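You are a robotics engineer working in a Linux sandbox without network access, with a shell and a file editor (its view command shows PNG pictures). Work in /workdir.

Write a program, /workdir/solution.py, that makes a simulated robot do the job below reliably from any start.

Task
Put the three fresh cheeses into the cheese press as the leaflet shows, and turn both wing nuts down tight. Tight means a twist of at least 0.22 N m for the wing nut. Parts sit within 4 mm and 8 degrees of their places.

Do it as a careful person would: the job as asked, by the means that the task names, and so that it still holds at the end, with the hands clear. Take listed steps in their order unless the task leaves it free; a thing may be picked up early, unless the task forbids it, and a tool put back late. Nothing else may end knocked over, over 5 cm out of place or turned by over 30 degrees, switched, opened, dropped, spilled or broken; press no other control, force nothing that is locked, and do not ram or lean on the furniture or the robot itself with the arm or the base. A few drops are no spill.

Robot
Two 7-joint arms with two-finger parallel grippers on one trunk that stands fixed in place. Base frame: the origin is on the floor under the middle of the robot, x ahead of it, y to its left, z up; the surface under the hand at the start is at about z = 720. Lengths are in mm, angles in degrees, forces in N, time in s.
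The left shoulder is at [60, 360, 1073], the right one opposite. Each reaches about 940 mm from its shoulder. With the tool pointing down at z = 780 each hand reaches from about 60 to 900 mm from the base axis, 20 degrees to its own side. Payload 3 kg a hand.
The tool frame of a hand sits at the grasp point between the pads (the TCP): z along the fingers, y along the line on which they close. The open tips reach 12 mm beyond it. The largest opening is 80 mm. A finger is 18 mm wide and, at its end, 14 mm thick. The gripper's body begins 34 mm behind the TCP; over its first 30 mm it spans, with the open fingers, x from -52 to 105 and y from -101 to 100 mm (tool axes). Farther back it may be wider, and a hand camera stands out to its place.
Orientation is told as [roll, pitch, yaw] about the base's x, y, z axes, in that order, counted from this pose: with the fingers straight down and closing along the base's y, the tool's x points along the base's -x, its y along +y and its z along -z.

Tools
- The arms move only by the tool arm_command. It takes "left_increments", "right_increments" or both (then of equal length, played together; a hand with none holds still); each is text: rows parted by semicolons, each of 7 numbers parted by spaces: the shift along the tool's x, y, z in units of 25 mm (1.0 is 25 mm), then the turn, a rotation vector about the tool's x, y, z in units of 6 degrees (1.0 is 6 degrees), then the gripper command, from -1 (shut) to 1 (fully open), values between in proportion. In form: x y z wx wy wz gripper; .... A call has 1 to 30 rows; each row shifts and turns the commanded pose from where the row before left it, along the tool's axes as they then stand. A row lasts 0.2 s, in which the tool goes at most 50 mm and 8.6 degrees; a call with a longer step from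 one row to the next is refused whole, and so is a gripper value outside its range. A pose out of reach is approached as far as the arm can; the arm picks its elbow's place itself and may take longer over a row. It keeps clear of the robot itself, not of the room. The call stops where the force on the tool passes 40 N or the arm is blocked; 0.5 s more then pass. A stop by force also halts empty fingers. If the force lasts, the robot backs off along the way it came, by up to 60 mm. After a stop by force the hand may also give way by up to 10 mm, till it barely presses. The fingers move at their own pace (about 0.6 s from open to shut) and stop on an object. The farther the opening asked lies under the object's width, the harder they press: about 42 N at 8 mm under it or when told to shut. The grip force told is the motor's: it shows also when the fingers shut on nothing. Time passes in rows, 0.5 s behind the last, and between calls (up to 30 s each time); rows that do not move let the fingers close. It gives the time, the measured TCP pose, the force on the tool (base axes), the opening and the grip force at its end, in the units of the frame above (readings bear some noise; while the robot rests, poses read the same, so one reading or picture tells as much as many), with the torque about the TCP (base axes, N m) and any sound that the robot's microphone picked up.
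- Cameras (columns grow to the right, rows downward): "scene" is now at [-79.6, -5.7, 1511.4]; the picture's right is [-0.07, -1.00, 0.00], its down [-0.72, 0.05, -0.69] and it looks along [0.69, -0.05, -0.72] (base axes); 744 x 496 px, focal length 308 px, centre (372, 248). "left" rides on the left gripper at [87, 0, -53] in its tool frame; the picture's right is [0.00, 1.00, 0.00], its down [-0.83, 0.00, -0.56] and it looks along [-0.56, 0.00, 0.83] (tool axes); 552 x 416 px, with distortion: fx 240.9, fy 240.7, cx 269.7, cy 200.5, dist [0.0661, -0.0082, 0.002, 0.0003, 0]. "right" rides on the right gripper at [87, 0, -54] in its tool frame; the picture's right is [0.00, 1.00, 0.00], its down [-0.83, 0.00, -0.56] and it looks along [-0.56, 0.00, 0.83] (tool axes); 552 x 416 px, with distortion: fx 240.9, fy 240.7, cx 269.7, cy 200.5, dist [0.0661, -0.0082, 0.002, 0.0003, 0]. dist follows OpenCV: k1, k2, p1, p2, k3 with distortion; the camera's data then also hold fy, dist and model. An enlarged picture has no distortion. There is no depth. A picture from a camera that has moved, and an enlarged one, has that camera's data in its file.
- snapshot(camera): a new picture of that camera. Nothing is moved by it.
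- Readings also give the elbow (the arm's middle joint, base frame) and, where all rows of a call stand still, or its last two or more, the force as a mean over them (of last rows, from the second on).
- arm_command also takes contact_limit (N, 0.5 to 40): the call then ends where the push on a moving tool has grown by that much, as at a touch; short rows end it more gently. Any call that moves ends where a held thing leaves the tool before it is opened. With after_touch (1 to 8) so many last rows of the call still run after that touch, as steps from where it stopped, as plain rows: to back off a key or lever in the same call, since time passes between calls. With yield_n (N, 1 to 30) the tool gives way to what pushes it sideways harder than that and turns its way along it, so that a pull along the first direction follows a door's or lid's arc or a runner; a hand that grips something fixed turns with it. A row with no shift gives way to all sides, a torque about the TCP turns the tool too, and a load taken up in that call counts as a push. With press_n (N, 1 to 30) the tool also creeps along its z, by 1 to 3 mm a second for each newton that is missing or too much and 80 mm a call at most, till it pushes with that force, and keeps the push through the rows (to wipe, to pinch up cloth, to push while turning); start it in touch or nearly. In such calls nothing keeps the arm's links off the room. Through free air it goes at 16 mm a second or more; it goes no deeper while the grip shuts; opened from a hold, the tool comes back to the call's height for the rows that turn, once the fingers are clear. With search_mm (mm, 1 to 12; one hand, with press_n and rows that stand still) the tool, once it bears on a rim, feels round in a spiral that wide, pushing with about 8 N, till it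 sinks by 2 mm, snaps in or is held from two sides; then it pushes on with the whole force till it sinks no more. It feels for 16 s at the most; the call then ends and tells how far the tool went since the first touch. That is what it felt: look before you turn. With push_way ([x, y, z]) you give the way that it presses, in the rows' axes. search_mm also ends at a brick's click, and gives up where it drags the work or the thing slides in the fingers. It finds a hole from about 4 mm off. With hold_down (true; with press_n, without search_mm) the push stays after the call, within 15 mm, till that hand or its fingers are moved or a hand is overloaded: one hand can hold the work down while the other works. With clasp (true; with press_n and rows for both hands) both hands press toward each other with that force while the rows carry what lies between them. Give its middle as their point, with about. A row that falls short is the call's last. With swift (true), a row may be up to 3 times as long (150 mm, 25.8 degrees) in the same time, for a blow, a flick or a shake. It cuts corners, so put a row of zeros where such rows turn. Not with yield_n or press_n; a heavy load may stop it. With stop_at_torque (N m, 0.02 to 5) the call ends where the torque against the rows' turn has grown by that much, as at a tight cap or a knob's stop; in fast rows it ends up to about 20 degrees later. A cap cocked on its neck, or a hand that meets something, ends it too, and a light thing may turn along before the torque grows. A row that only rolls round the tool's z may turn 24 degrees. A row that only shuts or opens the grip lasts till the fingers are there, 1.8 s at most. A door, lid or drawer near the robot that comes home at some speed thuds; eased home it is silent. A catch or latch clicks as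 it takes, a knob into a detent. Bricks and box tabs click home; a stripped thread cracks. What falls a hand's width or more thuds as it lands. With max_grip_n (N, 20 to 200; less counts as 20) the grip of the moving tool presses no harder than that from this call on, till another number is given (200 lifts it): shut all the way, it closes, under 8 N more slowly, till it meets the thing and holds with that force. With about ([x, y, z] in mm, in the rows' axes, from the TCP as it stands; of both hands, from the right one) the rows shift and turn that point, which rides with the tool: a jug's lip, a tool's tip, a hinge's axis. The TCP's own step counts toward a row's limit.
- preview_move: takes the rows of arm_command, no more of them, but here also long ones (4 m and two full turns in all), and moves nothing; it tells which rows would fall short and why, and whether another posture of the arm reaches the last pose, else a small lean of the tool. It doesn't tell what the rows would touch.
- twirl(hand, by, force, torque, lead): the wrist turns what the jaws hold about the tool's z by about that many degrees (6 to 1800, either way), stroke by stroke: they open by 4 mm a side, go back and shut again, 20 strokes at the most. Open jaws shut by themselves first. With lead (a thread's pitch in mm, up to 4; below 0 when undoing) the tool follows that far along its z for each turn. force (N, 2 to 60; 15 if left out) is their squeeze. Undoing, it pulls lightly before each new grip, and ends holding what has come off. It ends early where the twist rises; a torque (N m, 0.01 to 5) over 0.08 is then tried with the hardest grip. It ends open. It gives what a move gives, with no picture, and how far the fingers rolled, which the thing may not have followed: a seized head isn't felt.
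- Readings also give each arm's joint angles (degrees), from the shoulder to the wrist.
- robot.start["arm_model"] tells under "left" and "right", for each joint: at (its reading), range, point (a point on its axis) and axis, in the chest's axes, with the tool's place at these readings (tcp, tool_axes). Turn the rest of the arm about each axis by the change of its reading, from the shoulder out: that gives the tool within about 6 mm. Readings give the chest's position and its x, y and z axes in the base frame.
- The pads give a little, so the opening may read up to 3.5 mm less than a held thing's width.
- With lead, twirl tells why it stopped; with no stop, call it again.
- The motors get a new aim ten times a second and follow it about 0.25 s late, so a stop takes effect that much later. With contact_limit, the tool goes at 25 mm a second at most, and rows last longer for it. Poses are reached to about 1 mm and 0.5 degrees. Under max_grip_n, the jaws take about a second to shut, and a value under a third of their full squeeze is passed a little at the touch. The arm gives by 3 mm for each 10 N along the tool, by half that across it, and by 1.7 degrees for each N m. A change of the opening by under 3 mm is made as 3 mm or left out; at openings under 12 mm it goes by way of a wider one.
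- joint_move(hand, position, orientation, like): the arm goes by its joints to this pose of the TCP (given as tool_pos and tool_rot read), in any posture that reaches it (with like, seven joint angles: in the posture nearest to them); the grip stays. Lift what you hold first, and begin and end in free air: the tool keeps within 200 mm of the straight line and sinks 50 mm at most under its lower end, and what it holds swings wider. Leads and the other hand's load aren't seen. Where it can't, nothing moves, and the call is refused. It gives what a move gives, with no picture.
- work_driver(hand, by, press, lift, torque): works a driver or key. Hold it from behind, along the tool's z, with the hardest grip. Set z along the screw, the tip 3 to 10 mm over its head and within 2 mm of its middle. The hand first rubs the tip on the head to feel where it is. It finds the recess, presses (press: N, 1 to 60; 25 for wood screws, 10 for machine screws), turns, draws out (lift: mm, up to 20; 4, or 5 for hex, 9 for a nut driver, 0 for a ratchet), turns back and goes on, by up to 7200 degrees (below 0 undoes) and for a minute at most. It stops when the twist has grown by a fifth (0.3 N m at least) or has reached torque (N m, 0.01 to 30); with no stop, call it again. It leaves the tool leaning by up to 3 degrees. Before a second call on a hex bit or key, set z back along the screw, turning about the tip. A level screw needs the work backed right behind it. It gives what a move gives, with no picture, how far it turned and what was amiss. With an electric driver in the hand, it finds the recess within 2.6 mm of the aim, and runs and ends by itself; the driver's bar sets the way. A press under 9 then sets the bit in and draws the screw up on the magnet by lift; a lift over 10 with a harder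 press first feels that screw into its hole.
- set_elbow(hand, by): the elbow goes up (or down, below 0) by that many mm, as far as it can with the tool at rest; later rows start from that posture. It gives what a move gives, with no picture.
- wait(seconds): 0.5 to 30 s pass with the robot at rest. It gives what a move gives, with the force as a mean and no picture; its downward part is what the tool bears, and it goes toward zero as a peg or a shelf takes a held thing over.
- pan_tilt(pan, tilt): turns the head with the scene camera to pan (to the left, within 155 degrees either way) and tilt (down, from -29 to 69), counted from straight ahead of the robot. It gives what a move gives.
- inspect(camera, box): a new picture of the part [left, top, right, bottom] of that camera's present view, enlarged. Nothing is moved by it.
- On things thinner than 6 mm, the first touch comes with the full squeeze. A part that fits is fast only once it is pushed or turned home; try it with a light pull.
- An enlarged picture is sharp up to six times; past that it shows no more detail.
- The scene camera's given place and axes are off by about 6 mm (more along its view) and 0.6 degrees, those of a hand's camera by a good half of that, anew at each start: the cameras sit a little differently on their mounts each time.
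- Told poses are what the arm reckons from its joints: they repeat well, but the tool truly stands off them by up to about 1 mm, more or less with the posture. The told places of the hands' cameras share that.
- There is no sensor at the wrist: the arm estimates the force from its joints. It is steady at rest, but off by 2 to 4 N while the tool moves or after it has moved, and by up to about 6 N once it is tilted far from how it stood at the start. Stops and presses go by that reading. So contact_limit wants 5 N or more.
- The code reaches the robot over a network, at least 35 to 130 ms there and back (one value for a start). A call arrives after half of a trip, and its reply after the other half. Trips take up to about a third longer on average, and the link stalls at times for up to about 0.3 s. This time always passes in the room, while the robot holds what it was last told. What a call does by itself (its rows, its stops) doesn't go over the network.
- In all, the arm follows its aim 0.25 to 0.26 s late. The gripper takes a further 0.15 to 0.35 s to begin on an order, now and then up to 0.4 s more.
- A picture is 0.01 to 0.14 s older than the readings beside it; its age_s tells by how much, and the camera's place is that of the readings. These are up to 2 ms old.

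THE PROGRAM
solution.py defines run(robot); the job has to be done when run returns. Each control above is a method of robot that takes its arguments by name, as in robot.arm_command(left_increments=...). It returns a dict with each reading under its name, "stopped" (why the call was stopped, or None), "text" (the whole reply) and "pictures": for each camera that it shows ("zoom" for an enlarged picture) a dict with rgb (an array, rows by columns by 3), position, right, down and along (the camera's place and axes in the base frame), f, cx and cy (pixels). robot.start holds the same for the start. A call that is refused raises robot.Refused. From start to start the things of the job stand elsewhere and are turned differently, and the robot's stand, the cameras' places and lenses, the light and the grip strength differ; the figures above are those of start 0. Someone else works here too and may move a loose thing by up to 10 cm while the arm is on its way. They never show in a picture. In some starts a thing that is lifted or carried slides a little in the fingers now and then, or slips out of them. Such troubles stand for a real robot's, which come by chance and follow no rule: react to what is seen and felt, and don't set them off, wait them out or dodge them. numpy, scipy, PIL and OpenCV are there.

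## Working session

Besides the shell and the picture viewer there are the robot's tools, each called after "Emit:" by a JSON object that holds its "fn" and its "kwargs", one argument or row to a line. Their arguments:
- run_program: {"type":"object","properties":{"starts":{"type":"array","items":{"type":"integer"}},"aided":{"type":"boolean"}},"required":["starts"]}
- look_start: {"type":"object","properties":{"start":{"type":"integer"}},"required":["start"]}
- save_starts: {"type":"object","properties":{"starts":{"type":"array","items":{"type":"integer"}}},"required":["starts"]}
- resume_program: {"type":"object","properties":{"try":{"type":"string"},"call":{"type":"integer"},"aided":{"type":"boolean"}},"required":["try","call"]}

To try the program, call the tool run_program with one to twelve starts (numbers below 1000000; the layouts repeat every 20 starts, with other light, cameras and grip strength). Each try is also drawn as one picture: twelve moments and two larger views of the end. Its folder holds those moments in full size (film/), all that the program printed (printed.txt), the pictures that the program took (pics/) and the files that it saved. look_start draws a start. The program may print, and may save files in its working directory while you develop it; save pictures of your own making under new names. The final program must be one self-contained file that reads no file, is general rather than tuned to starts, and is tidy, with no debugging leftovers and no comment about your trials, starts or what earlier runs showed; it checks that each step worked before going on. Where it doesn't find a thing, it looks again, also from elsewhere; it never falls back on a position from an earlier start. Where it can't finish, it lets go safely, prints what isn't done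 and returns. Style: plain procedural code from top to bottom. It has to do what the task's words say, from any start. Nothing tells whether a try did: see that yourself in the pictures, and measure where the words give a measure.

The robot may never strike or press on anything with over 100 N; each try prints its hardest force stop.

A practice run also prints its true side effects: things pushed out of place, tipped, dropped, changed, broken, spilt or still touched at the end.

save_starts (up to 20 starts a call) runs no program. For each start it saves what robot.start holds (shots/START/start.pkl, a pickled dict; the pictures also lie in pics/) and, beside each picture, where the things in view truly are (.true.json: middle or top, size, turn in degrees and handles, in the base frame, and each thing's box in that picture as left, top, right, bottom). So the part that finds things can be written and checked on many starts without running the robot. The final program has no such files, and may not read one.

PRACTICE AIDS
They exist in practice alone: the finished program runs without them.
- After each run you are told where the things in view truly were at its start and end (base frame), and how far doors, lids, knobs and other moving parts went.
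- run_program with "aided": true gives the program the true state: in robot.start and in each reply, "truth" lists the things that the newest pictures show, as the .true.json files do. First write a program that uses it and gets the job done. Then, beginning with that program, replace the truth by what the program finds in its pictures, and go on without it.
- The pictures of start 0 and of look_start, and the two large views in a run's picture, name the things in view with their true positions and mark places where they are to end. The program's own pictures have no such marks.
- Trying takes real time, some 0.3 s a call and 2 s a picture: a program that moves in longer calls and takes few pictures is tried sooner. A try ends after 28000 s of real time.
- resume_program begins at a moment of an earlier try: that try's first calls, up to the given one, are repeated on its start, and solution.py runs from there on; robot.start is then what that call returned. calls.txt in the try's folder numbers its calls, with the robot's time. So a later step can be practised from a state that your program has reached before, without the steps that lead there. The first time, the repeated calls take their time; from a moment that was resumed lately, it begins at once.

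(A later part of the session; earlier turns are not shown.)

```bash
cd /workdir; cat src/p3_motion.py src/p4_vision.py
```

```text
# ---------------------------------------------------------------- arms

SHOULDER = {hand: np.array([60.0, 360.0 * SIDE[hand], 1073.0]) for hand in HANDS}
UPPER_ARM, FOREARM, LONGEST_STRETCH, STEEPEST = 327.0, 393.0, 712.0, 62.0
WRIST_MIDDLE, WRIST_TRAVEL = 45.0, 164.0
RESTING_JOINTS = [-21, -30, 0, 150, 0, 60, -21]


def command(name, **arguments):
    """Calls the robot and keeps its newest readings."""
    try:
        reply = getattr(world.robot, name)(**arguments)
    except world.robot.Refused as refusal:
        raise Trouble(f"the robot refused {name}: {refusal}")
    if "left_tool_pos" in reply:
        world.reading = reply
        for thing in world.things:
            if thing.hand and (squeezing(thing.hand) or reply["stopped"]):
                thing.pose = tool(thing.hand) @ thing.grasp
    return reply


def tool(hand):
    pose = shift(world.reading[hand + "_tool_pos"])
    pose[:3, :3] = Rotation.from_euler("xyz", world.reading[hand + "_tool_rot"], degrees=True).as_matrix()
    return pose @ DOWN


def opening(hand):
    return world.reading[hand + "_gripper_width"]


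def squeezing(hand):
    return world.reading[hand + "_finger_force"] > 0.8 and opening(hand) > 2


def load_of(hand):
    return next((thing for thing in world.things if thing.hand == hand), None)


def nearer_hand(point):
    return min(HANDS, key=lambda hand: norm(point - SHOULDER[hand]))


def attitude(hand, pose):
    """The tool's swing from straight down, its yaw, and the wrist's roll from the middle of its travel."""
    swing = turn_between(-Z, pose[:3, 2])
    easy = heading(pose[:3, 3] - SHOULDER[hand]) - SIDE[hand] * WRIST_MIDDLE
    roll = wrap(heading(-(turn(-swing) @ pose)[:3, 0]) - easy)
    return swing, easy + roll, roll


def wrist(hand, pose):
    """Where the wrist's middle lies for a pose of the tool."""
    back = apply(pose, -207 * Z)
    inward = apply(turn(turn_between(-Z, pose[:3, 2])), unit((SHOULDER[hand] - back) * (1, 1, 0)))
    return back + 88 * inward


def stretch(hand, pose):
    return norm(wrist(hand, pose) - SHOULDER[hand])


def forearm_skin(hand, pose):
    """Points over the table on the end of the forearm, which bulges toward the robot's middle."""
    reach = wrist(hand, pose) - SHOULDER[hand]
    left = unit(np.cross(Z, reach))
    bend = np.degrees(np.arccos(min(1, (reach @ reach + FOREARM ** 2 - UPPER_ARM ** 2) / (2 * FOREARM * norm(reach)))))
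    along = apply(turn((bend + 12) * left), unit(reach))
    axis = unit(np.cross(along, pose[:3, 2]))
    axis *= np.sign(axis @ left)
    centre = apply(pose, -207 * Z) + 88 * np.cross(axis, pose[:3, 2])
    points = centre + FOREARM_SKIN @ np.array([along, -SIDE[hand] * axis, np.cross(along, axis)])
    return points[apply(inv(world.middle), points)[:, 0] > -225]


def glide(hand, start, end, step=40.0, angle=8.0):
    """Poses along a straight line, eased at both ends, that keep the wrist within its travel."""
    (swing, yaw, _), (last_swing, last_yaw, _) = attitude(hand, start), attitude(hand, end)
    way = end[:3, 3] - start[:3, 3]
    count = int(np.ceil(max(norm(way) / step, (norm(last_swing - swing) + abs(last_yaw - yaw)) / angle)))
    weights = np.r_[0.5, np.ones(count - 1), 0.5] if count > 2 else np.ones(max(count, 1))
    return [shift(start[:3, 3] + share * way) @ turn(swing + share * (last_swing - swing))
            @ turn((yaw + share * (last_yaw - yaw)) * Z) @ DOWN
            for share in np.cumsum(weights) / weights.sum()]


def rows_along(hand, poses):
    grip = world.jaws[hand] / 40 - 1
    steps = [inv(a) @ b for a, b in zip(poses, poses[1:])]
    rows = [(*step[:3, 3] / 25, *turn_of(step) / 6, grip) for step in steps]
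    return {hand + "_increments": ";".join(" ".join(f"{value:.4f}" for value in row) for row in rows)}


def follow(hand, path, **options):
    """Plays a list of poses; returns why the arm stopped early, or None."""
    poses = [tool(hand)] + path
    for first in range(0, len(path), 30):
        stopped = command("arm_command", **rows_along(hand, poses[first:first + 31]), **options)["stopped"]
        if stopped:
            return stopped
    if norm((tool(hand) - poses[-1])[:3, 3]) > 3:
        command("wait", seconds=1)
    return None


def move(hand, goal, step=40.0, **options):
    return follow(hand, glide(hand, tool(hand), goal, step), **options)


def settle(hand, goal, within=0.35):
    """Steps up to a pose until the arm reads as standing on it."""
    for _ in range(4):
        error = inv(tool(hand)) @ goal
        if norm(error[:3, 3]) < within and norm(turn_of(error)) < 0.6 * within:
            break
        move(hand, goal, 10)


def in_reach(hand, goals):
    """Asks the robot whether the arm can pass through these poses."""
    poses = [tool(hand)]
    for goal in goals:
        poses += glide(hand, poses[-1], goal, 400, 50)
    poses = poses if len(poses) <= 31 else poses[:1] + poses[:0:-2][::-1]
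    try:
        return "fall short" not in command("preview_move", **rows_along(hand, poses))["text"]
    except Trouble:
        return False


def set_jaws(hand, width, force=200):
    world.jaws[hand] = width
    command("arm_command", **rows_along(hand, [np.eye(4)] * 4), max_grip_n=force)


# ---------------------------------------------------------------- room for the hand

def gaps_around(points, ignore=()):
    """The least gap from some points to the table and to each thing near them; there is no room under the beam."""
    gaps = [points[:, 2].min() - world.table]
    for thing in world.things:
        if thing.hand is None and not any(thing is other for other in ignore):
            near = norm(points - middle(thing.kind, thing.pose), axis=1) < RADIUS[thing.kind] + 40
            near &= points[:, 2] < world.table + {"board": 50, "leaflet": 305}.get(thing.kind, 200)
            if thing.kind == "beam" and thing.placed:
                gaps.append(box_gap(apply(inv(thing.pose), points), (-16, -148, -BEAM_SEAT), (16, 148, 18)).min())
            elif near.any():
                gaps.append(gap_to(thing, points[near]).min())
    return np.array(gaps)


def pose_cost(hand, pose, width, ignore=(), finger_room=0.4):
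    """How awkward a pose is for a hand: infinite where it is out of reach or would touch something."""
    swing = 180 - lean(pose)
    if swing > STEEPEST:
        return np.inf
    fingers, body = (apply(pose, skin) for skin in hand_skin(round(width)))
    if min(fingers[:, 2].min() - finger_room, body[:, 2].min() - 4) < world.table:
        return np.inf
    roll = attitude(hand, pose)[2]
    spare_reach, spare_roll = LONGEST_STRETCH - stretch(hand, pose), WRIST_TRAVEL - 12 - abs(roll)
    if spare_reach < 0 or spare_roll < 0:
        return np.inf
    body = np.vstack([body, forearm_skin(hand, pose)]) if swing > 5 else body
    finger_gaps, body_gaps = gaps_around(fingers, ignore), gaps_around(body)
    if finger_gaps.min() < finger_room or body_gaps.min() < 4:
        return np.inf
    low = body[body[:, 2] < world.table + 220]
    beyond = np.max(np.abs(apply(inv(world.middle), low)[:, :2] - (-100, 0)) - (230, 560), initial=0)
    return (np.exp(-finger_gaps / 3).sum() + 4 * np.exp(-body_gaps / 7).sum() + beyond / 40
            + np.exp(-spare_reach / 12) + np.exp(-spare_roll / 20) + abs(roll) / 600 + (swing / 50) ** 2)


def free_room(hand, pose, ignore=()):
    """The least gap between the hand, with what it holds, and the things around."""
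    points = list(hand_skin(round(opening(hand))))
    load = load_of(hand)
    if load:
        points.append(apply(load.grasp, fixed_edges(load.kind)[:, :3]))
    return gaps_around(np.vstack([apply(pose, np.vstack(points)), forearm_skin(hand, pose)]), ignore).min()


def route(hand, goal):
    """The corners of the lowest level way to a pose that passes over everything."""
    start = tool(hand)
    wanted = min(14, free_room(hand, start) - 1, free_room(hand, goal) - 1)
    lowest = max(start[2, 3], goal[2, 3], world.table + 105 * (norm((goal - start)[:2, 3]) > 30))
    for height in np.arange(lowest, max(lowest + 1, world.table + 320), 15):
        corners = [shift((height - pose[2, 3]) * Z) @ pose for pose in (start, goal)]
        if all(free_room(hand, pose) >= wanted for pose in glide(hand, *corners, 20, 10)):
            break
    return corners + [goal]


def height_for(hand, pose, room):
    """The least height at which the hand, turned as in a pose, has this much room."""
    height = world.table + 20
    while height < world.table + 320:
        lacking = room - free_room(hand, shift((height - pose[2, 3]) * Z) @ pose)
        if lacking <= 0:
            break
        height += max(lacking, 4)
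    return height


def skim(hand, corners):
    """Poses through some corners, each as low as the things on the way allow."""
    poses = corners[:1] + [pose for leg in zip(corners, corners[1:]) for pose in glide(hand, *leg, 18, 5)]
    steps = np.arange(len(poses))
    rooms = np.minimum(free_room(hand, poses[0]) + 4 * steps, free_room(hand, poses[-1]) + 4 * steps[::-1])
    heights = np.array([height_for(hand, pose, min(room - 1, 14)) for pose, room in zip(poses, rooms)])
    heights[[0, -1]] = np.maximum(heights[[0, -1]], (poses[0][2, 3], poses[-1][2, 3]))
    heights = (heights[:, None] - 25 * np.abs(steps[:, None] - steps).clip(1) + 25).max(0)
    return [shift((height - pose[2, 3]) * Z) @ pose for pose, height in zip(poses, heights)]


def low_route(hand, goal):
    """The corners of a way that carries a load low, straight on or by a lane in front of the press."""
    start = tool(hand)
    ways = [skim(hand, [start, goal])]
    for lane in (-50, -90) if norm((goal - start)[:2, 3]) > 60 else ():
        first, last = (shift(min(0, lane - apply(inv(world.middle), pose[:3, 3])[0]) * world.middle[:3, 0]) @ pose
                       for pose in (start, goal))
        ways += [skim(hand, [start, last, goal]), skim(hand, [start, first, last, goal])]
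    return min(ways, key=lambda way: sum((pose[2, 3] - world.table - 20) ** 2 for pose in way)) + [goal]


def check_load(hand):
    load = load_of(hand)
    if load and not squeezing(hand):
        lose(load, f"the {load.kind} has slipped out of the {hand} hand")


def go_towards(hand, goal):
    """Takes the hand through free air towards a pose; returns whether it has arrived."""
    path = [tool(hand)]
    for corner in (low_route if load_of(hand) else route)(hand, goal):
        if not np.allclose(corner, path[-1], atol=1e-3):
            path += glide(hand, path[-1], corner, 34 if load_of(hand) else 40)
    stopped = follow(hand, path[1:])
    check_load(hand)
    if stopped:
        move(hand, shift(30 * Z) @ tool(hand))
    error = inv(tool(hand)) @ goal
    return norm(error[:3, 3]) < 5 and norm(turn_of(error)) < 3


def travel(hand, goal):
    if not (go_towards(hand, goal) or go_towards(hand, goal)):
        raise Trouble(f"the {hand} hand does not get to its place")


def park(hand):
    """Takes the hand out of the way, and undoes the twist that the arm gathers as it works."""
    goal = shift((430, 500 * SIDE[hand], 1020)) @ DOWN
    if norm((goal - tool(hand))[:3, 3]) > 15:
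        if not go_towards(hand, goal):
            go_towards(hand, goal)
        if np.abs(np.subtract(world.reading[hand + "_joint angles"], RESTING_JOINTS)).max() > 20:
            move(hand, shift(max(0, (goal - tool(hand))[2, 3]) * Z) @ tool(hand))
            command("joint_move", hand=hand, position=goal[:3, 3].tolist(), orientation=[0, 0, 0], like=RESTING_JOINTS)
# ---------------------------------------------------------------- pictures

FINE, COARSE = (3, 2.5, 2, 1.5, 1.2, 1, 0.8, 0.8), (8, 6, 5, 4, 3, 3)


def told_pose(picture):
    pose = shift(picture["position"])
    pose[:3, :3] = Rotation.from_matrix(np.array([picture[axis] for axis in ("right", "down", "along")]).T).as_matrix()
    return pose


def make_view(picture, pose):
    light = np.sqrt(picture["rgb"].astype(np.float32) + 2)
    light *= 10 / np.median(light)
    smooth = cv2.GaussianBlur(light, (0, 0), 1.2)
    slopes = [cv2.Sobel(smooth, cv2.CV_32F, *axis, scale=1 / 8) for axis in ((1, 0), (0, 1))]
    return SimpleNamespace(pose=pose, eye=pose[:3, 3], f=picture["f"], rgb=picture["rgb"], light=light, slopes=slopes,
                           centre=np.array([picture["cx"], picture["cy"]]) - 0.5,
                           size=np.array(light.shape[1::-1]), hands=[], maps={})


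def picture_of(camera, point, radius):
    """An enlarged picture of what lies within a radius of a point."""
    lens = world.lens[camera]
    carrier = tool(camera) if camera in HANDS else np.eye(4)
    local = apply(inv(carrier @ world.mount[camera]), point)
    slope = local[:2] / max(local[2], 1)
    square, (k1, k2) = slope @ slope, lens.get("dist", (0, 0))[:2]
    pixel = np.array([lens["cx"], lens["cy"]]) + lens["f"] * slope * (1 + k1 * square + k2 * square ** 2)
    size = lens["size"]
    half = size * np.clip(lens["f"] * radius * np.sqrt(1 + square) / max(local[2], 1) / size[1], 1 / 14, 0.5)
    pixel = np.clip(pixel, half, size - half)
    box = [int(round(value)) for value in (*pixel - half, *pixel + half)]
    picture = command("inspect", camera=camera, box=box)["pictures"]["zoom"]
    view = make_view(picture, told_pose(picture) @ world.correction[camera])
    view.hands = [(inv(tool(hand)), opening(hand)) for hand in HANDS]
    return view


def project(view, points):
    local = (points - view.eye) @ view.pose[:3, :3]
    return local[..., :2] / np.maximum(local[..., 2:], 1) * view.f + view.centre


def on_level(view, pixel, height):
    """The point at a height that shows at a pixel."""
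    sight = view.pose[:3, :3] @ np.append((pixel - view.centre) / view.f, 1)
    return view.eye + sight * (height - view.eye[2]) / sight[2]


def in_picture(view, pixels, margin=3):
    return ((pixels > margin) & (pixels < view.size - margin)).all(-1)


def sample(image, pixels):
    pixels = pixels.astype(np.float32)
    return cv2.remap(image, pixels[..., 0], pixels[..., 1], cv2.INTER_LINEAR, borderMode=cv2.BORDER_REPLICATE)


def facing_edges(kind, pose, view):
    """The edges of a shape that the shape itself does not hide, in its own frame."""
    eye = apply(inv(pose), view.eye)
    edges = shape_edges(kind, eye)
    steps = np.r_[0.4, 0.8, 1.5:12:1.5, 12:(30 if kind == "nut" else 70):2.5]
    rays = edges[:, None, :3] + unit(eye - edges[:, None, :3]) * steps[:, None]
    return edges[shape_gap(kind, rays).min(1) > -0.1]


def unhidden(points, view, ignore=()):
    """Which points neither a known thing nor a hand hides."""
    rays = points[:, None] + unit(view.eye - points[:, None]) * np.r_[1:30:2, 30:110:4, 110:200:8][:, None]
    short = norm(rays - points[:, None], axis=-1) < norm(view.eye - points, axis=-1)[:, None] - 35
    hidden = np.zeros(rays.shape[:2], bool)
    for thing in world.things:
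        if thing.kind != "board" and not any(thing is other for other in ignore):
            near = norm(rays - middle(thing.kind, thing.pose), axis=-1) < RADIUS[thing.kind] + 2
            hidden[near] |= gap_to(thing, rays[near]) < 0.6
    for frame, width in view.hands:
        local = apply(frame, rays)
        near = short & (box_gap(local, (-55, -105, -260), (112, 105, 14)) < 0)
        if near.any():
            boxes = (*finger_boxes(width), *BODY_BOXES)
            hidden[near] |= np.min([box_gap(local[near], *box) for box in boxes], axis=0) < 1
    return ~hidden.any(1)


def seen_edges(kind, pose, view, ignore=()):
    edges = facing_edges(kind, pose, view)
    edges = edges[in_picture(view, project(view, apply(pose, edges[:, :3])))]
    return edges[unhidden(apply(pose, edges[:, :3]), view, ignore)]


def edge_offsets(view, pixels, normals, span):
    """How many pixels along its normal the best edge lies from each pixel, and how clear it is."""
    steps = np.arange(-span - 1, span + 2.0)
    spots = pixels[:, None] + normals[:, None] * steps[:, None]
    dx, dy = (sample(slope, spots) for slope in view.slopes)
    nx, ny = normals[:, None, None, 0], normals[:, None, None, 1]
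    power = np.sqrt(np.maximum(((dx * nx + dy * ny) ** 2 - 2 * (dx * ny - dy * nx) ** 2).sum(-1), 0))
    peaks = (power[:, 1:-1] >= power[:, :-2]) & (power[:, 1:-1] > power[:, 2:])
    merit = peaks * np.sqrt(power[:, 1:-1]) * np.exp(-1.5 * (steps[1:-1] / span) ** 2)
    peak = merit.argmax(1) + 1
    before, top, after = (power[np.arange(len(peak)), peak + i] for i in (-1, 0, 1))
    offsets = steps[peak] + np.clip(0.5 * (before - after) / np.minimum(before - 2 * top + after, -1e-6), -0.5, 0.5)
    return offsets, (merit.max(1) > 0) * (top > 0.05) * top / (top + 0.1)


def edge_errors(view, pose, edges, span):
    """For each edge point: its miss in mm, how that changes as the point moves, and its weight."""
    points = apply(pose, edges[:, :3])
    pixels = project(view, points)
    along = unit(project(view, points + 0.1 * edges[:, 3:] @ pose[:3, :3].T) - pixels)
    normals = along @ [[0, 1], [-1, 0]]
    rates = np.stack([((project(view, points + 0.1 * axis) - pixels) * normals).sum(1) * 10 for axis in (X, Y, Z)], 1)
    scale = np.maximum(norm(rates, axis=1), 1e-6)
    offsets, weights = edge_offsets(view, pixels, normals, max(2, int(round(span * np.median(scale)))))
    return points, offsets / scale, rates / scale[:, None], weights


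def fit_edges(edges_for, pose, pivot, views, spread, spans, axes=np.eye(4)):
    """Moves a pose until its edges lie on those of the pictures.

    spread tells how far the pose may be off: shifts along the axes, then turns about them at the pivot.
    Returns the pose and the share of its edges that the pictures bear out.
    """
    start, change, frame = pose, np.zeros(6), np.kron(np.eye(2), axes[:3, :3])
    stiffness = frame @ np.diag(0.1 / np.square(spread)) @ frame.T
    for index, span in enumerate(spans):
        if index % 3 == 0:
            edges = [edges_for(pose, view) for view in views]
        parts = [edge_errors(view, pose, seen, span) for view, seen in zip(views, edges) if len(seen) > 5]
        if not parts:
            return start, 0.0
        points, misses, rates, weights = (np.concatenate(part) for part in zip(*parts))
        rates = np.c_[rates, np.radians(np.cross(points - pivot - change[:3], rates))]
        step = np.zeros(6)
        for _ in range(6):
            trust = weights ** 2 / (1 + ((misses - rates @ step) / (span / 4)) ** 2)
            step = np.linalg.solve(rates.T @ (rates * trust[:, None]) + stiffness,
                                   rates.T @ (trust * misses) - stiffness @ change)
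        pose = shift(step[:3]) @ turn_about(pivot + change[:3], step[3:]) @ pose
        change += step
    agreed = np.minimum(1.6 * weights, 1) * np.exp(-((misses - rates @ step) / (0.6 * spans[-1])) ** 2)
    return pose, agreed.sum() / (len(agreed) + 10)


def best(fits):
    """Of several (pose, score), the one with the highest score."""
    return max(fits, key=lambda fit: fit[1], default=(np.eye(4), 0.0))


def level(slide_by, turn_by):
    """The spread of a thing that stands level at a known height."""
    return slide_by, slide_by, 0.001, 0.001, 0.001, turn_by


def refine(kind, pose, views, spread=(4, 4, 4, 10, 10, 10), ignore=(), spans=FINE, axes=np.eye(4)):
    return fit_edges(lambda at, view: seen_edges(kind, at, view, ignore), pose, middle(kind, pose),
                     views, spread, spans, axes)


def edge_maps(view, shrink):
    """Where a shrunk picture has edges, in each of twelve directions, and where it has small brassy patches."""
    if shrink not in view.maps:
        small = cv2.resize(view.light, None, fx=1 / shrink, fy=1 / shrink, interpolation=cv2.INTER_AREA)
        small = cv2.GaussianBlur(small, (0, 0), 0.8)
        dx, dy = (cv2.Sobel(small, cv2.CV_32F, *axis, scale=1 / 8) for axis in ((1, 0), (0, 1)))
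        xx, xy, yy = (cv2.GaussianBlur((a * b).sum(-1), (0, 0), 1.0) for a, b in ((dx, dx), (dx, dy), (dy, dy)))
        maps = []
        for angle in np.arange(12) * np.pi / 12:
            across = (xx + yy) / 2 - (xx - yy) / 2 * np.cos(2 * angle) - xy * np.sin(2 * angle)
            power = np.sqrt(np.maximum(across - 5 * (xx + yy - across), 0))
            power = (power / (power + 0.15)).astype(np.float32)
            power = cv2.dilate(power, np.ones((3, 3), np.uint8)) / 2 + power / 2
            maps.append(power - 0.7 * cv2.GaussianBlur(power, (0, 0), 6))
        warmth = cv2.GaussianBlur(2 * np.log(small[..., 0] / small[..., 2]), (0, 0), 0.8)
        patch = cv2.morphologyEx(warmth, cv2.MORPH_TOPHAT, cv2.getStructuringElement(cv2.MORPH_ELLIPSE, (27, 27)))
        view.maps[shrink] = np.array(maps + [np.minimum(patch / 0.3, 1) * (warmth > 0.65)], np.float32)
    return view.maps[shrink]


def slide(kind, poses, view, reach, grain=1.0):
    """Slides the edges of each pose over the picture; returns (match, pose) with the best first."""
    centre = middle(kind, poses[0])
    scale = view.f / max(apply(inv(view.pose), centre)[2], 1)
    shrink = max(1.0, round(2 * scale * grain) / 2)
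    square = centre + reach * np.array([X + Y, X - Y, Y - X, -X - Y])
    half = np.ceil(np.ptp(project(view, square), axis=0) / 2 / shrink).astype(int).clip(1, 150)
    maps = np.pad(edge_maps(view, shrink), ((0, 0), (2 * half[1],) * 2, (2 * half[0],) * 2))
    windows = np.lib.stride_tricks.sliding_window_view(maps, 2 * half[::-1] + 1, axis=(1, 2))

    def response(layers, pixels):
        spots = np.round((pixels + 0.5) / shrink - 0.5).astype(int) + half
        inside = ((spots >= 0) & (spots < windows.shape[2:0:-1])).all(1)
        return windows[layers[inside], spots[inside, 1], spots[inside, 0]].sum(0) / (len(pixels) + 10)

    matches = []
    for pose in poses:
        edges = facing_edges(kind, pose, view)
        edges = edges[::len(edges) // 90 + 1]
        pixels = project(view, apply(pose, edges[:, :3]))
        along = project(view, apply(pose, edges[:, :3] + 0.1 * edges[:, 3:])) - pixels
        total = response(np.round(np.arctan2(along[:, 1], along[:, 0]) * 12 / np.pi).astype(int) % 12, pixels)
        if kind == "nut":
            pixels = project(view, apply(pose, inner_points(kind)[::2]))
            total = 0.6 * total + 0.35 * response(np.full(len(pixels), 12), pixels)
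        peak = np.array(np.unravel_index(total.argmax(), total.shape))[::-1] - half
        centre = middle(kind, pose)
        found = on_level(view, project(view, centre) + peak * shrink, centre[2])
        matches.append((total.max(), shift(found - centre) @ pose))
    return sorted(matches, key=lambda match: -match[0])


def calibrate(hand):
    """Finds how the hand's camera truly sits, from the edges of the fingers."""
    views = []
    for width, spots in ((80, ((50, 34), (-50, 34))), (45, ((0, 48),)), (10, ((0, 30),))):
        set_jaws(hand, width)
        for y, radius in spots:
            view = picture_of(hand, apply(tool(hand), (0, y, -8)), radius)
            view.pose = world.mount[hand]
            view.eye, view.edges = view.pose[:3, 3], finger_edges(opening(hand))
            views.append(view)

    def edges_for(pose, view):
        return view.edges[in_picture(view, project(view, apply(pose, view.edges[:, :3])))]

    fits = [fit_edges(edges_for, shift(start), views[0].eye, views, (4, 4, 4, 0.25, 0.25, 0.25),
                      (3, 3, 2, 1.5, 1, 0.7, 0.5, 0.5, 0.4))
            for start in (0 * X, *(3 * np.array(corner) for corner in product((1, -1), repeat=3)))]
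    pose, score = best(fits)
    world.correction[hand] = inv(world.mount[hand]) @ inv(pose) @ world.mount[hand]
    return score


def look(hand, point, radius, distance, direction=Z):
    """Brings the hand's camera to look at a point from about a direction, and takes the picture."""
    sight = apply(turn(-22 * Y), Z)
    inward = unit((SHOULDER[hand] - point) * (1, 1, 0))
    _, yaw_now, _ = attitude(hand, tool(hand))
    options = []
    for pull, farther in product((0, 0.25, 0.5, 0.9), (0, 50)):
        way = unit(unit(direction) + pull * inward)
        for yaw in range(0, 360, 20):
            pose = turn(yaw * Z) @ DOWN
            pose = turn(turn_between(apply(pose, sight), -way)) @ pose
            pose = shift(point + (distance + farther) * way) @ pose @ shift(-world.mount[hand][:3, 3])
            swing, yaw, _ = attitude(hand, pose)
            options.append((3 * pull + farther / 50 + abs(yaw - yaw_now) / 300, pose, norm(swing)))
    ranked = []
    for cost, pose, swing in sorted(options, key=lambda option: option[0] + (option[2] / 50) ** 2):
        if len(ranked) < 12:
            cost += pose_cost(hand, pose, opening(hand), finger_room=20)
            ranked += [(cost, pose)] * bool(np.isfinite(cost))
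    for _, pose in sorted(ranked, key=lambda option: option[0]):
        if in_reach(hand, route(hand, pose)):
            travel(hand, pose)
            return picture_of(hand, point, radius)
    raise Trouble(f"the {hand} hand finds no place to look from")


def begin(robot):
    world.robot, world.reading, world.things = robot, robot.start, []
    world.jaws = {hand: 80.0 for hand in HANDS}
    world.table = 720.0
    world.middle = shift((770, 0, world.table))
    world.lost_at = world.middle[:3, 3]
    world.lens, world.mount, world.correction = {}, {}, {}
    for camera in (*HANDS, "scene"):
        picture = command("snapshot", camera=camera)["pictures"][camera]
        world.lens[camera] = dict(picture, rgb=None, size=np.array(picture["rgb"].shape[1::-1]))
        world.mount[camera] = inv(tool(camera) if camera in HANDS else np.eye(4)) @ told_pose(picture)
        world.correction[camera] = np.eye(4)
```

```bash
cd /workdir; cat src/p5_find.py
```

```text
# ---------------------------------------------------------------- finding things

PARTS = {"mould": 3, "cheese": 3, "follower": 3, "nut": 2}
BLUE_TO_RED = {"mould": (0.84, 1.8), "cheese": (0.62, 1.2), "follower": (0.3, 0.76), "nut": (0.1, 0.56)}


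@lru_cache(maxsize=None)
def stances(kind, fallen=False):
    """The ways in which a thing may rest, with its middle over the origin."""
    if kind == "nut":
        rests = ((180, 0), (65, 0), (90, 45), (90, -45)) if fallen else ((90, 0), (90, 20), (90, -20), (125, 0), (0, 0))
        turns = [turn(yaw * Z) @ turn(tip * X) @ turn(roll * Z) for yaw in range(0, 360, 15) for tip, roll in rests]
    elif kind in ("bed", "board", "leaflet"):
        turns = [turn(yaw * Z) for yaw in np.arange(-20, 21, 2.0)]
    elif kind == "beam":
        turns = [turn(yaw * Z) for yaw in np.arange(-90, 90, 1.5) if fallen == (abs(yaw) > 16)]
    elif fallen:
        tips = {"mould": (90,), "cheese": (90,), "follower": (115,)}[kind]
        turns = [turn(tip * bearing(yaw)) for tip in tips for yaw in range(0, 360, 15)] + [turn(180 * X)]
    else:
        turns = [np.eye(4)] + [turn(tip * bearing(yaw)) for tip, step in ((11, 45), (21, 30))
                               for yaw in range(0, 360, step)]
    foot = {"bed": 10, "beam": 22, "board": 0, "leaflet": 0, "nut": 3}.get(kind, 6)
    return [shift((foot + HEIGHT[kind] / 2) * Z) @ rotation @ shift(-HEIGHT[kind] / 2 * Z) for rotation in turns]


def right_colour(kind, pose, view):
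    """Whether the picture is as blue, relative to red, as the part should be."""
    colours = sample(view.rgb, project(view, apply(pose, inner_points(kind)))[None])[0] + 1.0
    least, most = BLUE_TO_RED.get(kind, (0, np.inf))
    return least < np.median(colours[:, 2] / colours[:, 0]) < most


def scan(kind, poses, view, centre, extent, cell=50.0, grain=1.0, floor=0.0):
    """The best matches of a shape's poses over a stretch of the table, one for each place."""
    matches = []
    for offset in product(*(np.arange(-np.ceil(half / cell - 0.5), half / cell + 0.5) * cell for half in extent)):
        spot = shift((*centre[:2] + offset, world.table + floor))
        if in_picture(view, project(view, middle(kind, spot @ poses[0])), -10):
            matches += slide(kind, [spot @ pose for pose in poses], view, 0.55 * cell, grain)[:1]
    distinct = []
    for match in sorted(matches, key=lambda match: -match[0]):
        if all(norm(middle(kind, match[1]) - middle(kind, other[1])) > 12 for other in distinct):
            distinct.append(match)
    return distinct


def best_fit(kind, poses, views, reach, spread=(4, 4, 4, 8, 8, 8), ignore=(), tries=4, grain=1.0):
    """Of the poses that match the first view best within reach, the one that all views bear out best."""
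    fits = []
    for _, pose in slide(kind, poses, views[0], reach, grain)[:tries]:
        if len(views) > 1:
            pose, _ = refine(kind, pose, views[:1], spread, ignore, (3, 2, 1.5))
        pose, score = refine(kind, pose, views, spread, ignore)
        upturned = kind in ("mould", "follower") and lean(pose) > 135
        fits.append((pose, score * right_colour(kind, pose, views[0]) * (1 - 0.25 * upturned)))
    return best(fits)


def resting_at(kind, point, fallen=False, floor=0.0):
    turns = stances(kind) + stances(kind, True) * fallen
    return [shift((*point[:2], world.table + floor)) @ stance for stance in turns]


def sightings(kind, views, half, fallen, floor=0.0):
    """Places around the first view's spot where a part of this kind may lie, as (merit, pose)."""
    view, found = views[0], []
    rough = stances(kind)[::5 if kind == "nut" else 1] + stances(kind, True)[::4 if kind == "nut" else 2] * fallen
    for match, pose in scan(kind, rough, view, view.spot, (half, half), floor=floor)[:10]:
        if match > 0.2 and right_colour(kind, pose, view) and not taken(kind, pose):
            pose, score = best_fit(kind, resting_at(kind, middle(kind, pose), fallen, floor), views, 14, tries=3)
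            whole = len(seen_edges(kind, pose, view)) / len(facing_edges(kind, pose, view))
            found.append((match + score * np.sqrt(whole), pose))
    return found


def taken(kind, pose):
    """Whether a known part already stands there, or the place lies behind the leaflet's foot."""
    centre = middle(kind, pose)
    rivals = [thing for thing in world.things if thing.kind == kind or thing.kind in PARTS and not thing.placed]
    return (any(norm(middle(rival.kind, rival.pose) - centre) < 0.6 * (RADIUS[kind] + RADIUS[rival.kind]) for rival in rivals)
            or any(gap_to(thing, centre) < 8 for thing in things_of("leaflet")))


def search(kind, view, centre, extent, tries=2):
    """The best fit of a long thing anywhere in a stretch of the table."""
    matches = scan(kind, stances(kind), view, np.array(centre), extent, 80, 1.4)[:tries]
    return best(refine(kind, pose, [view], level(10, 3), spans=COARSE) for _, pose in matches)


def overviews():
    """Pictures of the middle of the table: from the head, then from each hand."""
    centre = np.array([720.0, 0, world.table + 40])
    yield picture_of("scene", centre, 330)
    for hand in HANDS:
        yield look(hand, centre, 330, 420, np.array([-0.6, 0.3 * SIDE[hand], 1]))
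        park(hand)


def bed_views(bed):
    views = []
    for hand in HANDS:
        side = SIDE[hand]
        park(OTHER[hand])
        views.append(look(hand, apply(bed, (-55, 60 * side, 30)), 130, 300, np.array([-0.3, 0.2 * side, 1])))
        views.append(look(hand, apply(bed, (0, 80 * side, 70)), 95, 260, np.array([-0.7, 0.5 * side, 1])))
    return views


def fit_bed(rough, views, reach):
    ignore = things_of("bed")
    pose = slide("bed", [rough @ turn(yaw * Z) for yaw in range(-6, 7)], views[0], reach)[0][1]
    return refine("bed", pose, views, level(4, 2), ignore)


def find_press():
    """Finds the bed, the beam, the board under them and the leaflet behind them."""
    for overview in overviews():
        rough, score = search("bed", overview, (770, 0), (140, 220))
        if score > 0.35:
            views = bed_views(rough)
            bed, score = fit_bed(rough, views, 40)
            if score > 0.2:
                break
    else:
        raise Trouble("the bed of the press is not in sight")
    world.things = [make_thing("bed", bed)]
    aim = turn_about(overview.eye, turn_between(unit(bed[:3, 3] - overview.eye), unit(rough[:3, 3] - overview.eye)))
    seen, _ = fit_edges(lambda at, view: facing_edges("bed", at, view), aim @ bed, overview.eye, [overview],
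                        (4, 4, 4, 0.6, 0.6, 0.6), COARSE)
    overview.pose = bed @ inv(seen) @ overview.pose
    overview.eye = overview.pose[:3, 3]
    beam, _ = search("beam", overview, apply(bed, -120 * X), (100, 100))
    beam, score = refine("beam", beam, views[::2], level(4, 2))
    if score < 0.2:
        raise Trouble("the beam is not in sight")
    world.middle = shift((0, 0, world.table - beam[2, 3])) @ beam @ shift(72 * X)
    world.things += [make_thing("beam", beam), make_thing("board", world.middle)]
    for hand in HANDS:
        park(hand)
    behind = picture_of("scene", np.array([950.0, -150, world.table + 130]), 330)
    leaflet, score = search("leaflet", behind, (1030, -150), (120, 280), 3)
    if score < 0.35:
        leaflet = shift((0, 0, world.table - bed[2, 3])) @ bed @ shift(190 * X)
    world.things.append(make_thing("leaflet", leaflet))


def find_bed_again():
    """Measures the bed anew; what sits in it has gone along."""
    bed = the("bed")
    pose, score = fit_bed(bed.pose, bed_views(bed.pose), 30)
    if score < 0.2:
        rough, _ = search("bed", picture_of("scene", bed.pose[:3, 3], 330), bed.pose[:2, 3], (120, 120))
        pose, score = fit_bed(rough, bed_views(rough), 40)
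    if score < 0.2:
        raise Trouble("the bed of the press is not in sight")
    move_bed(pose)


def find_beam(point):
    """Looks from both sides for the beam, however it lies around a point, and then closely at its ends."""
    spot, views = np.array([*point[:2], world.table + 30]), []
    for hand in HANDS:
        park(OTHER[hand])
        views.append(look(hand, spot, 260, 380, np.array([-0.4, 0.3 * SIDE[hand], 1])))
    poses = stances("beam") + stances("beam", True)[::2]
    rough, _ = best(refine("beam", pose, views, (10, 10, 10, 3, 0.1, 3), spans=COARSE, axes=pose)
                    for view, floor in product(views, (-16, 30, 95))
                    for _, pose in scan("beam", poses, view, spot, (100, 100), 70, 1.4, floor)[:5])
    views = [view for y in RODS for view in look_twice(apply(rough, (0, 0.85 * y, 9)), 65, 210)]
    flat = [shift((*rough[:2, 3], world.table + floor)) @ turn(heading(rough[:3, 0]) * Z) for floor in (0, 10, 22)]
    askew, score = best(refine("beam", shift(up * Z) @ rough @ turn(tip * X), views, (4, 4, 4, 3, 4, 2), axes=rough)
                        for up, tip in product((0, -6, 6), (0, 3, -3)))
    pose, score = best([(askew, score - 0.06)] + [refine("beam", start, views, level(4, 2)) for start in flat])
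    if score < 0.38:
        raise Trouble("the beam is not in sight")
    world.things.append(make_thing("beam", respin("beam", pose, pose)))
    return score


def move_bed(pose):
    change = pose @ inv(the("bed").pose)
    for thing in world.things:
        if thing.placed or thing.kind == "bed":
            thing.pose = change @ thing.pose


def missing():
    return [kind for kind in PARTS if len(things_of(kind)) < PARTS[kind]]


def take_stock(views, fallen, least):
    """Adds the missing parts that these pictures show."""
    for kind in missing():
        found = [sighting for view in views for sighting in sightings(kind, [view], 125, fallen)]
        for merit, pose in sorted(found, key=lambda sighting: -sighting[0]):
            if merit > least and kind in missing() and not taken(kind, pose):
                world.things.append(make_thing(kind, respin(kind, pose, pose)))


def tile(spot):
    hand = nearer_hand(spot)
    park(OTHER[hand])
    view = look(hand, spot, 135, 320)
    view.spot = spot
    return view


def survey():
    """Looks over the board and the table around it until all parts are found."""
    spots = [(-90, 440), (90, 440), (90, 230), (-90, 230), (-120, 0), (-90, -230), (90, -230), (90, -440), (-90, -440)]
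    views = [tile(apply(world.middle, (x, y, 25))) for x, y in spots]
    board = the("board")
    board.pose, _ = refine("board", board.pose, views, level(4, 1))
    take_stock(views, False, 0.72)
    take_stock(views, True, 0.62)


def find_on_press(kind, point):
    """Looks from two sides for a part that may have dropped into a seat, or onto the press at any height."""
    spot = np.array([*point[:2], world.table + 80])
    views, found = look_twice(spot, 115, 280), []
    for y in RECESSES if kind in SEAT else ():
        pose = the("bed").pose @ shift((0, y, SEAT[kind]))
        if not taken(kind, pose):
            pose, score = refine(kind, pose, views, (2, 2, 2, 4, 4, 4))
            found.append((0.35 + score, pose))
    for pair, floor in product((views, views[::-1]), range(35, 156, 20)):
        pair[0].spot = spot
        found += sightings(kind, pair, 75, True, floor)
    merit, pose = max(found, key=lambda sighting: sighting[0], default=(0, None))
    if merit > 0.8:
        world.things.append(make_thing(kind, respin(kind, pose, pose)))
    return merit


def over_bed(point, margin=0):
    return (np.abs(apply(inv(the("bed").pose), point)[:2]) < (48 + margin, 148 + margin)).all()


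def find_again(kind, point):
    """Looks for a missing part around the place where it was, and then everywhere."""
    spot, bed = np.array([*point[:2], world.table + 25]), the("bed").pose
    if over_bed(spot, 15):
        find_on_press(kind, apply(bed, np.clip(apply(inv(bed), spot)[1], -100, 100) * Y))
    for offset in (0 * X, -90 * X + 90 * Y, -90 * X - 90 * Y, 90 * X):
        if kind in missing():
            take_stock([tile(spot + offset)], True, 0.66)
    if kind in missing():
        survey()
    for y in (-80, 80):
        if kind in missing():
            find_on_press(kind, apply(bed, y * Y))


def respin(kind, pose, like):
    """Of the poses in which a shape looks the same, the one nearest to another pose."""
    if kind in ("cheese", "beam") and pose[:3, 2] @ (Z - 0.5 * X + 0.2 * like[:3, 2]) < 0:
        pose = pose @ turn_about(HEIGHT[kind] / 2 * Z, 180 * X)
    spin = heading((inv(pose) @ like)[:3, 0])
    return pose @ turn((180 * round(spin / 180) if kind in ("beam", "nut") else spin) * Z)


def drop_to_rest(kind, pose):
    """How far a part is over the table or the board, wherever it comes nearest."""
    points = apply(inv(the("board").pose), apply(pose, fixed_edges(kind)[:, :3]))
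    over = ((points[:, None, :2] > BOARD_BOXES[:, 0, :2] + 1.5) & (points[:, None, :2] < BOARD_BOXES[:, 1, :2] - 1.5))
    return (points[:, 2] - (over.all(2) * BOARD_BOXES[:, 1, 2]).max(1)).min()


def examine(thing, views):
    """Measures from close by how a loose part lies."""
    kind, centre = thing.kind, middle(thing.kind, thing.pose)
    known = kind == "beam" or kind == "nut" and len(views) == 1
    spread = (2, 2, 0.1, 0.5, 0.5, 2) if known else (4, 4, 4, 8, 8, 8)
    pose, score = refine(kind, thing.pose, views, spread, [thing])
    if not known and (score < 0.6 or len(views) > 1):
        floor = centre[2] - middle(kind, stances(kind)[0])[2] - world.table
        poses = resting_at(kind, centre, True, floor * (floor > 20))
        pose, score = best([(pose, score), best_fit(kind, poses, views, 20, spread, [thing], 8)])
    if score < 0.45:
        lose(thing, f"a {kind} is not where it was")
    if kind == "nut" and not known and abs(drop_to_rest(kind, pose)) < 4.5:
        pose = shift(-drop_to_rest(kind, pose) * Z) @ pose
    thing.pose = respin(kind, pose, thing.pose)
    return score


def look_twice(point, radius, distance):
    """Two pictures of a point from either side, by the nearer hand."""
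    hand = nearer_hand(point)
    park(OTHER[hand])
    inward = heading(SHOULDER[hand] - point)
    return [look(hand, point, radius, distance, Z + 0.65 * bearing(inward + side)) for side in (50, -50)]


def study(thing):
    radius = RADIUS[thing.kind]
    examine(thing, look_twice(middle(thing.kind, thing.pose), radius + 14, radius + 136))
```

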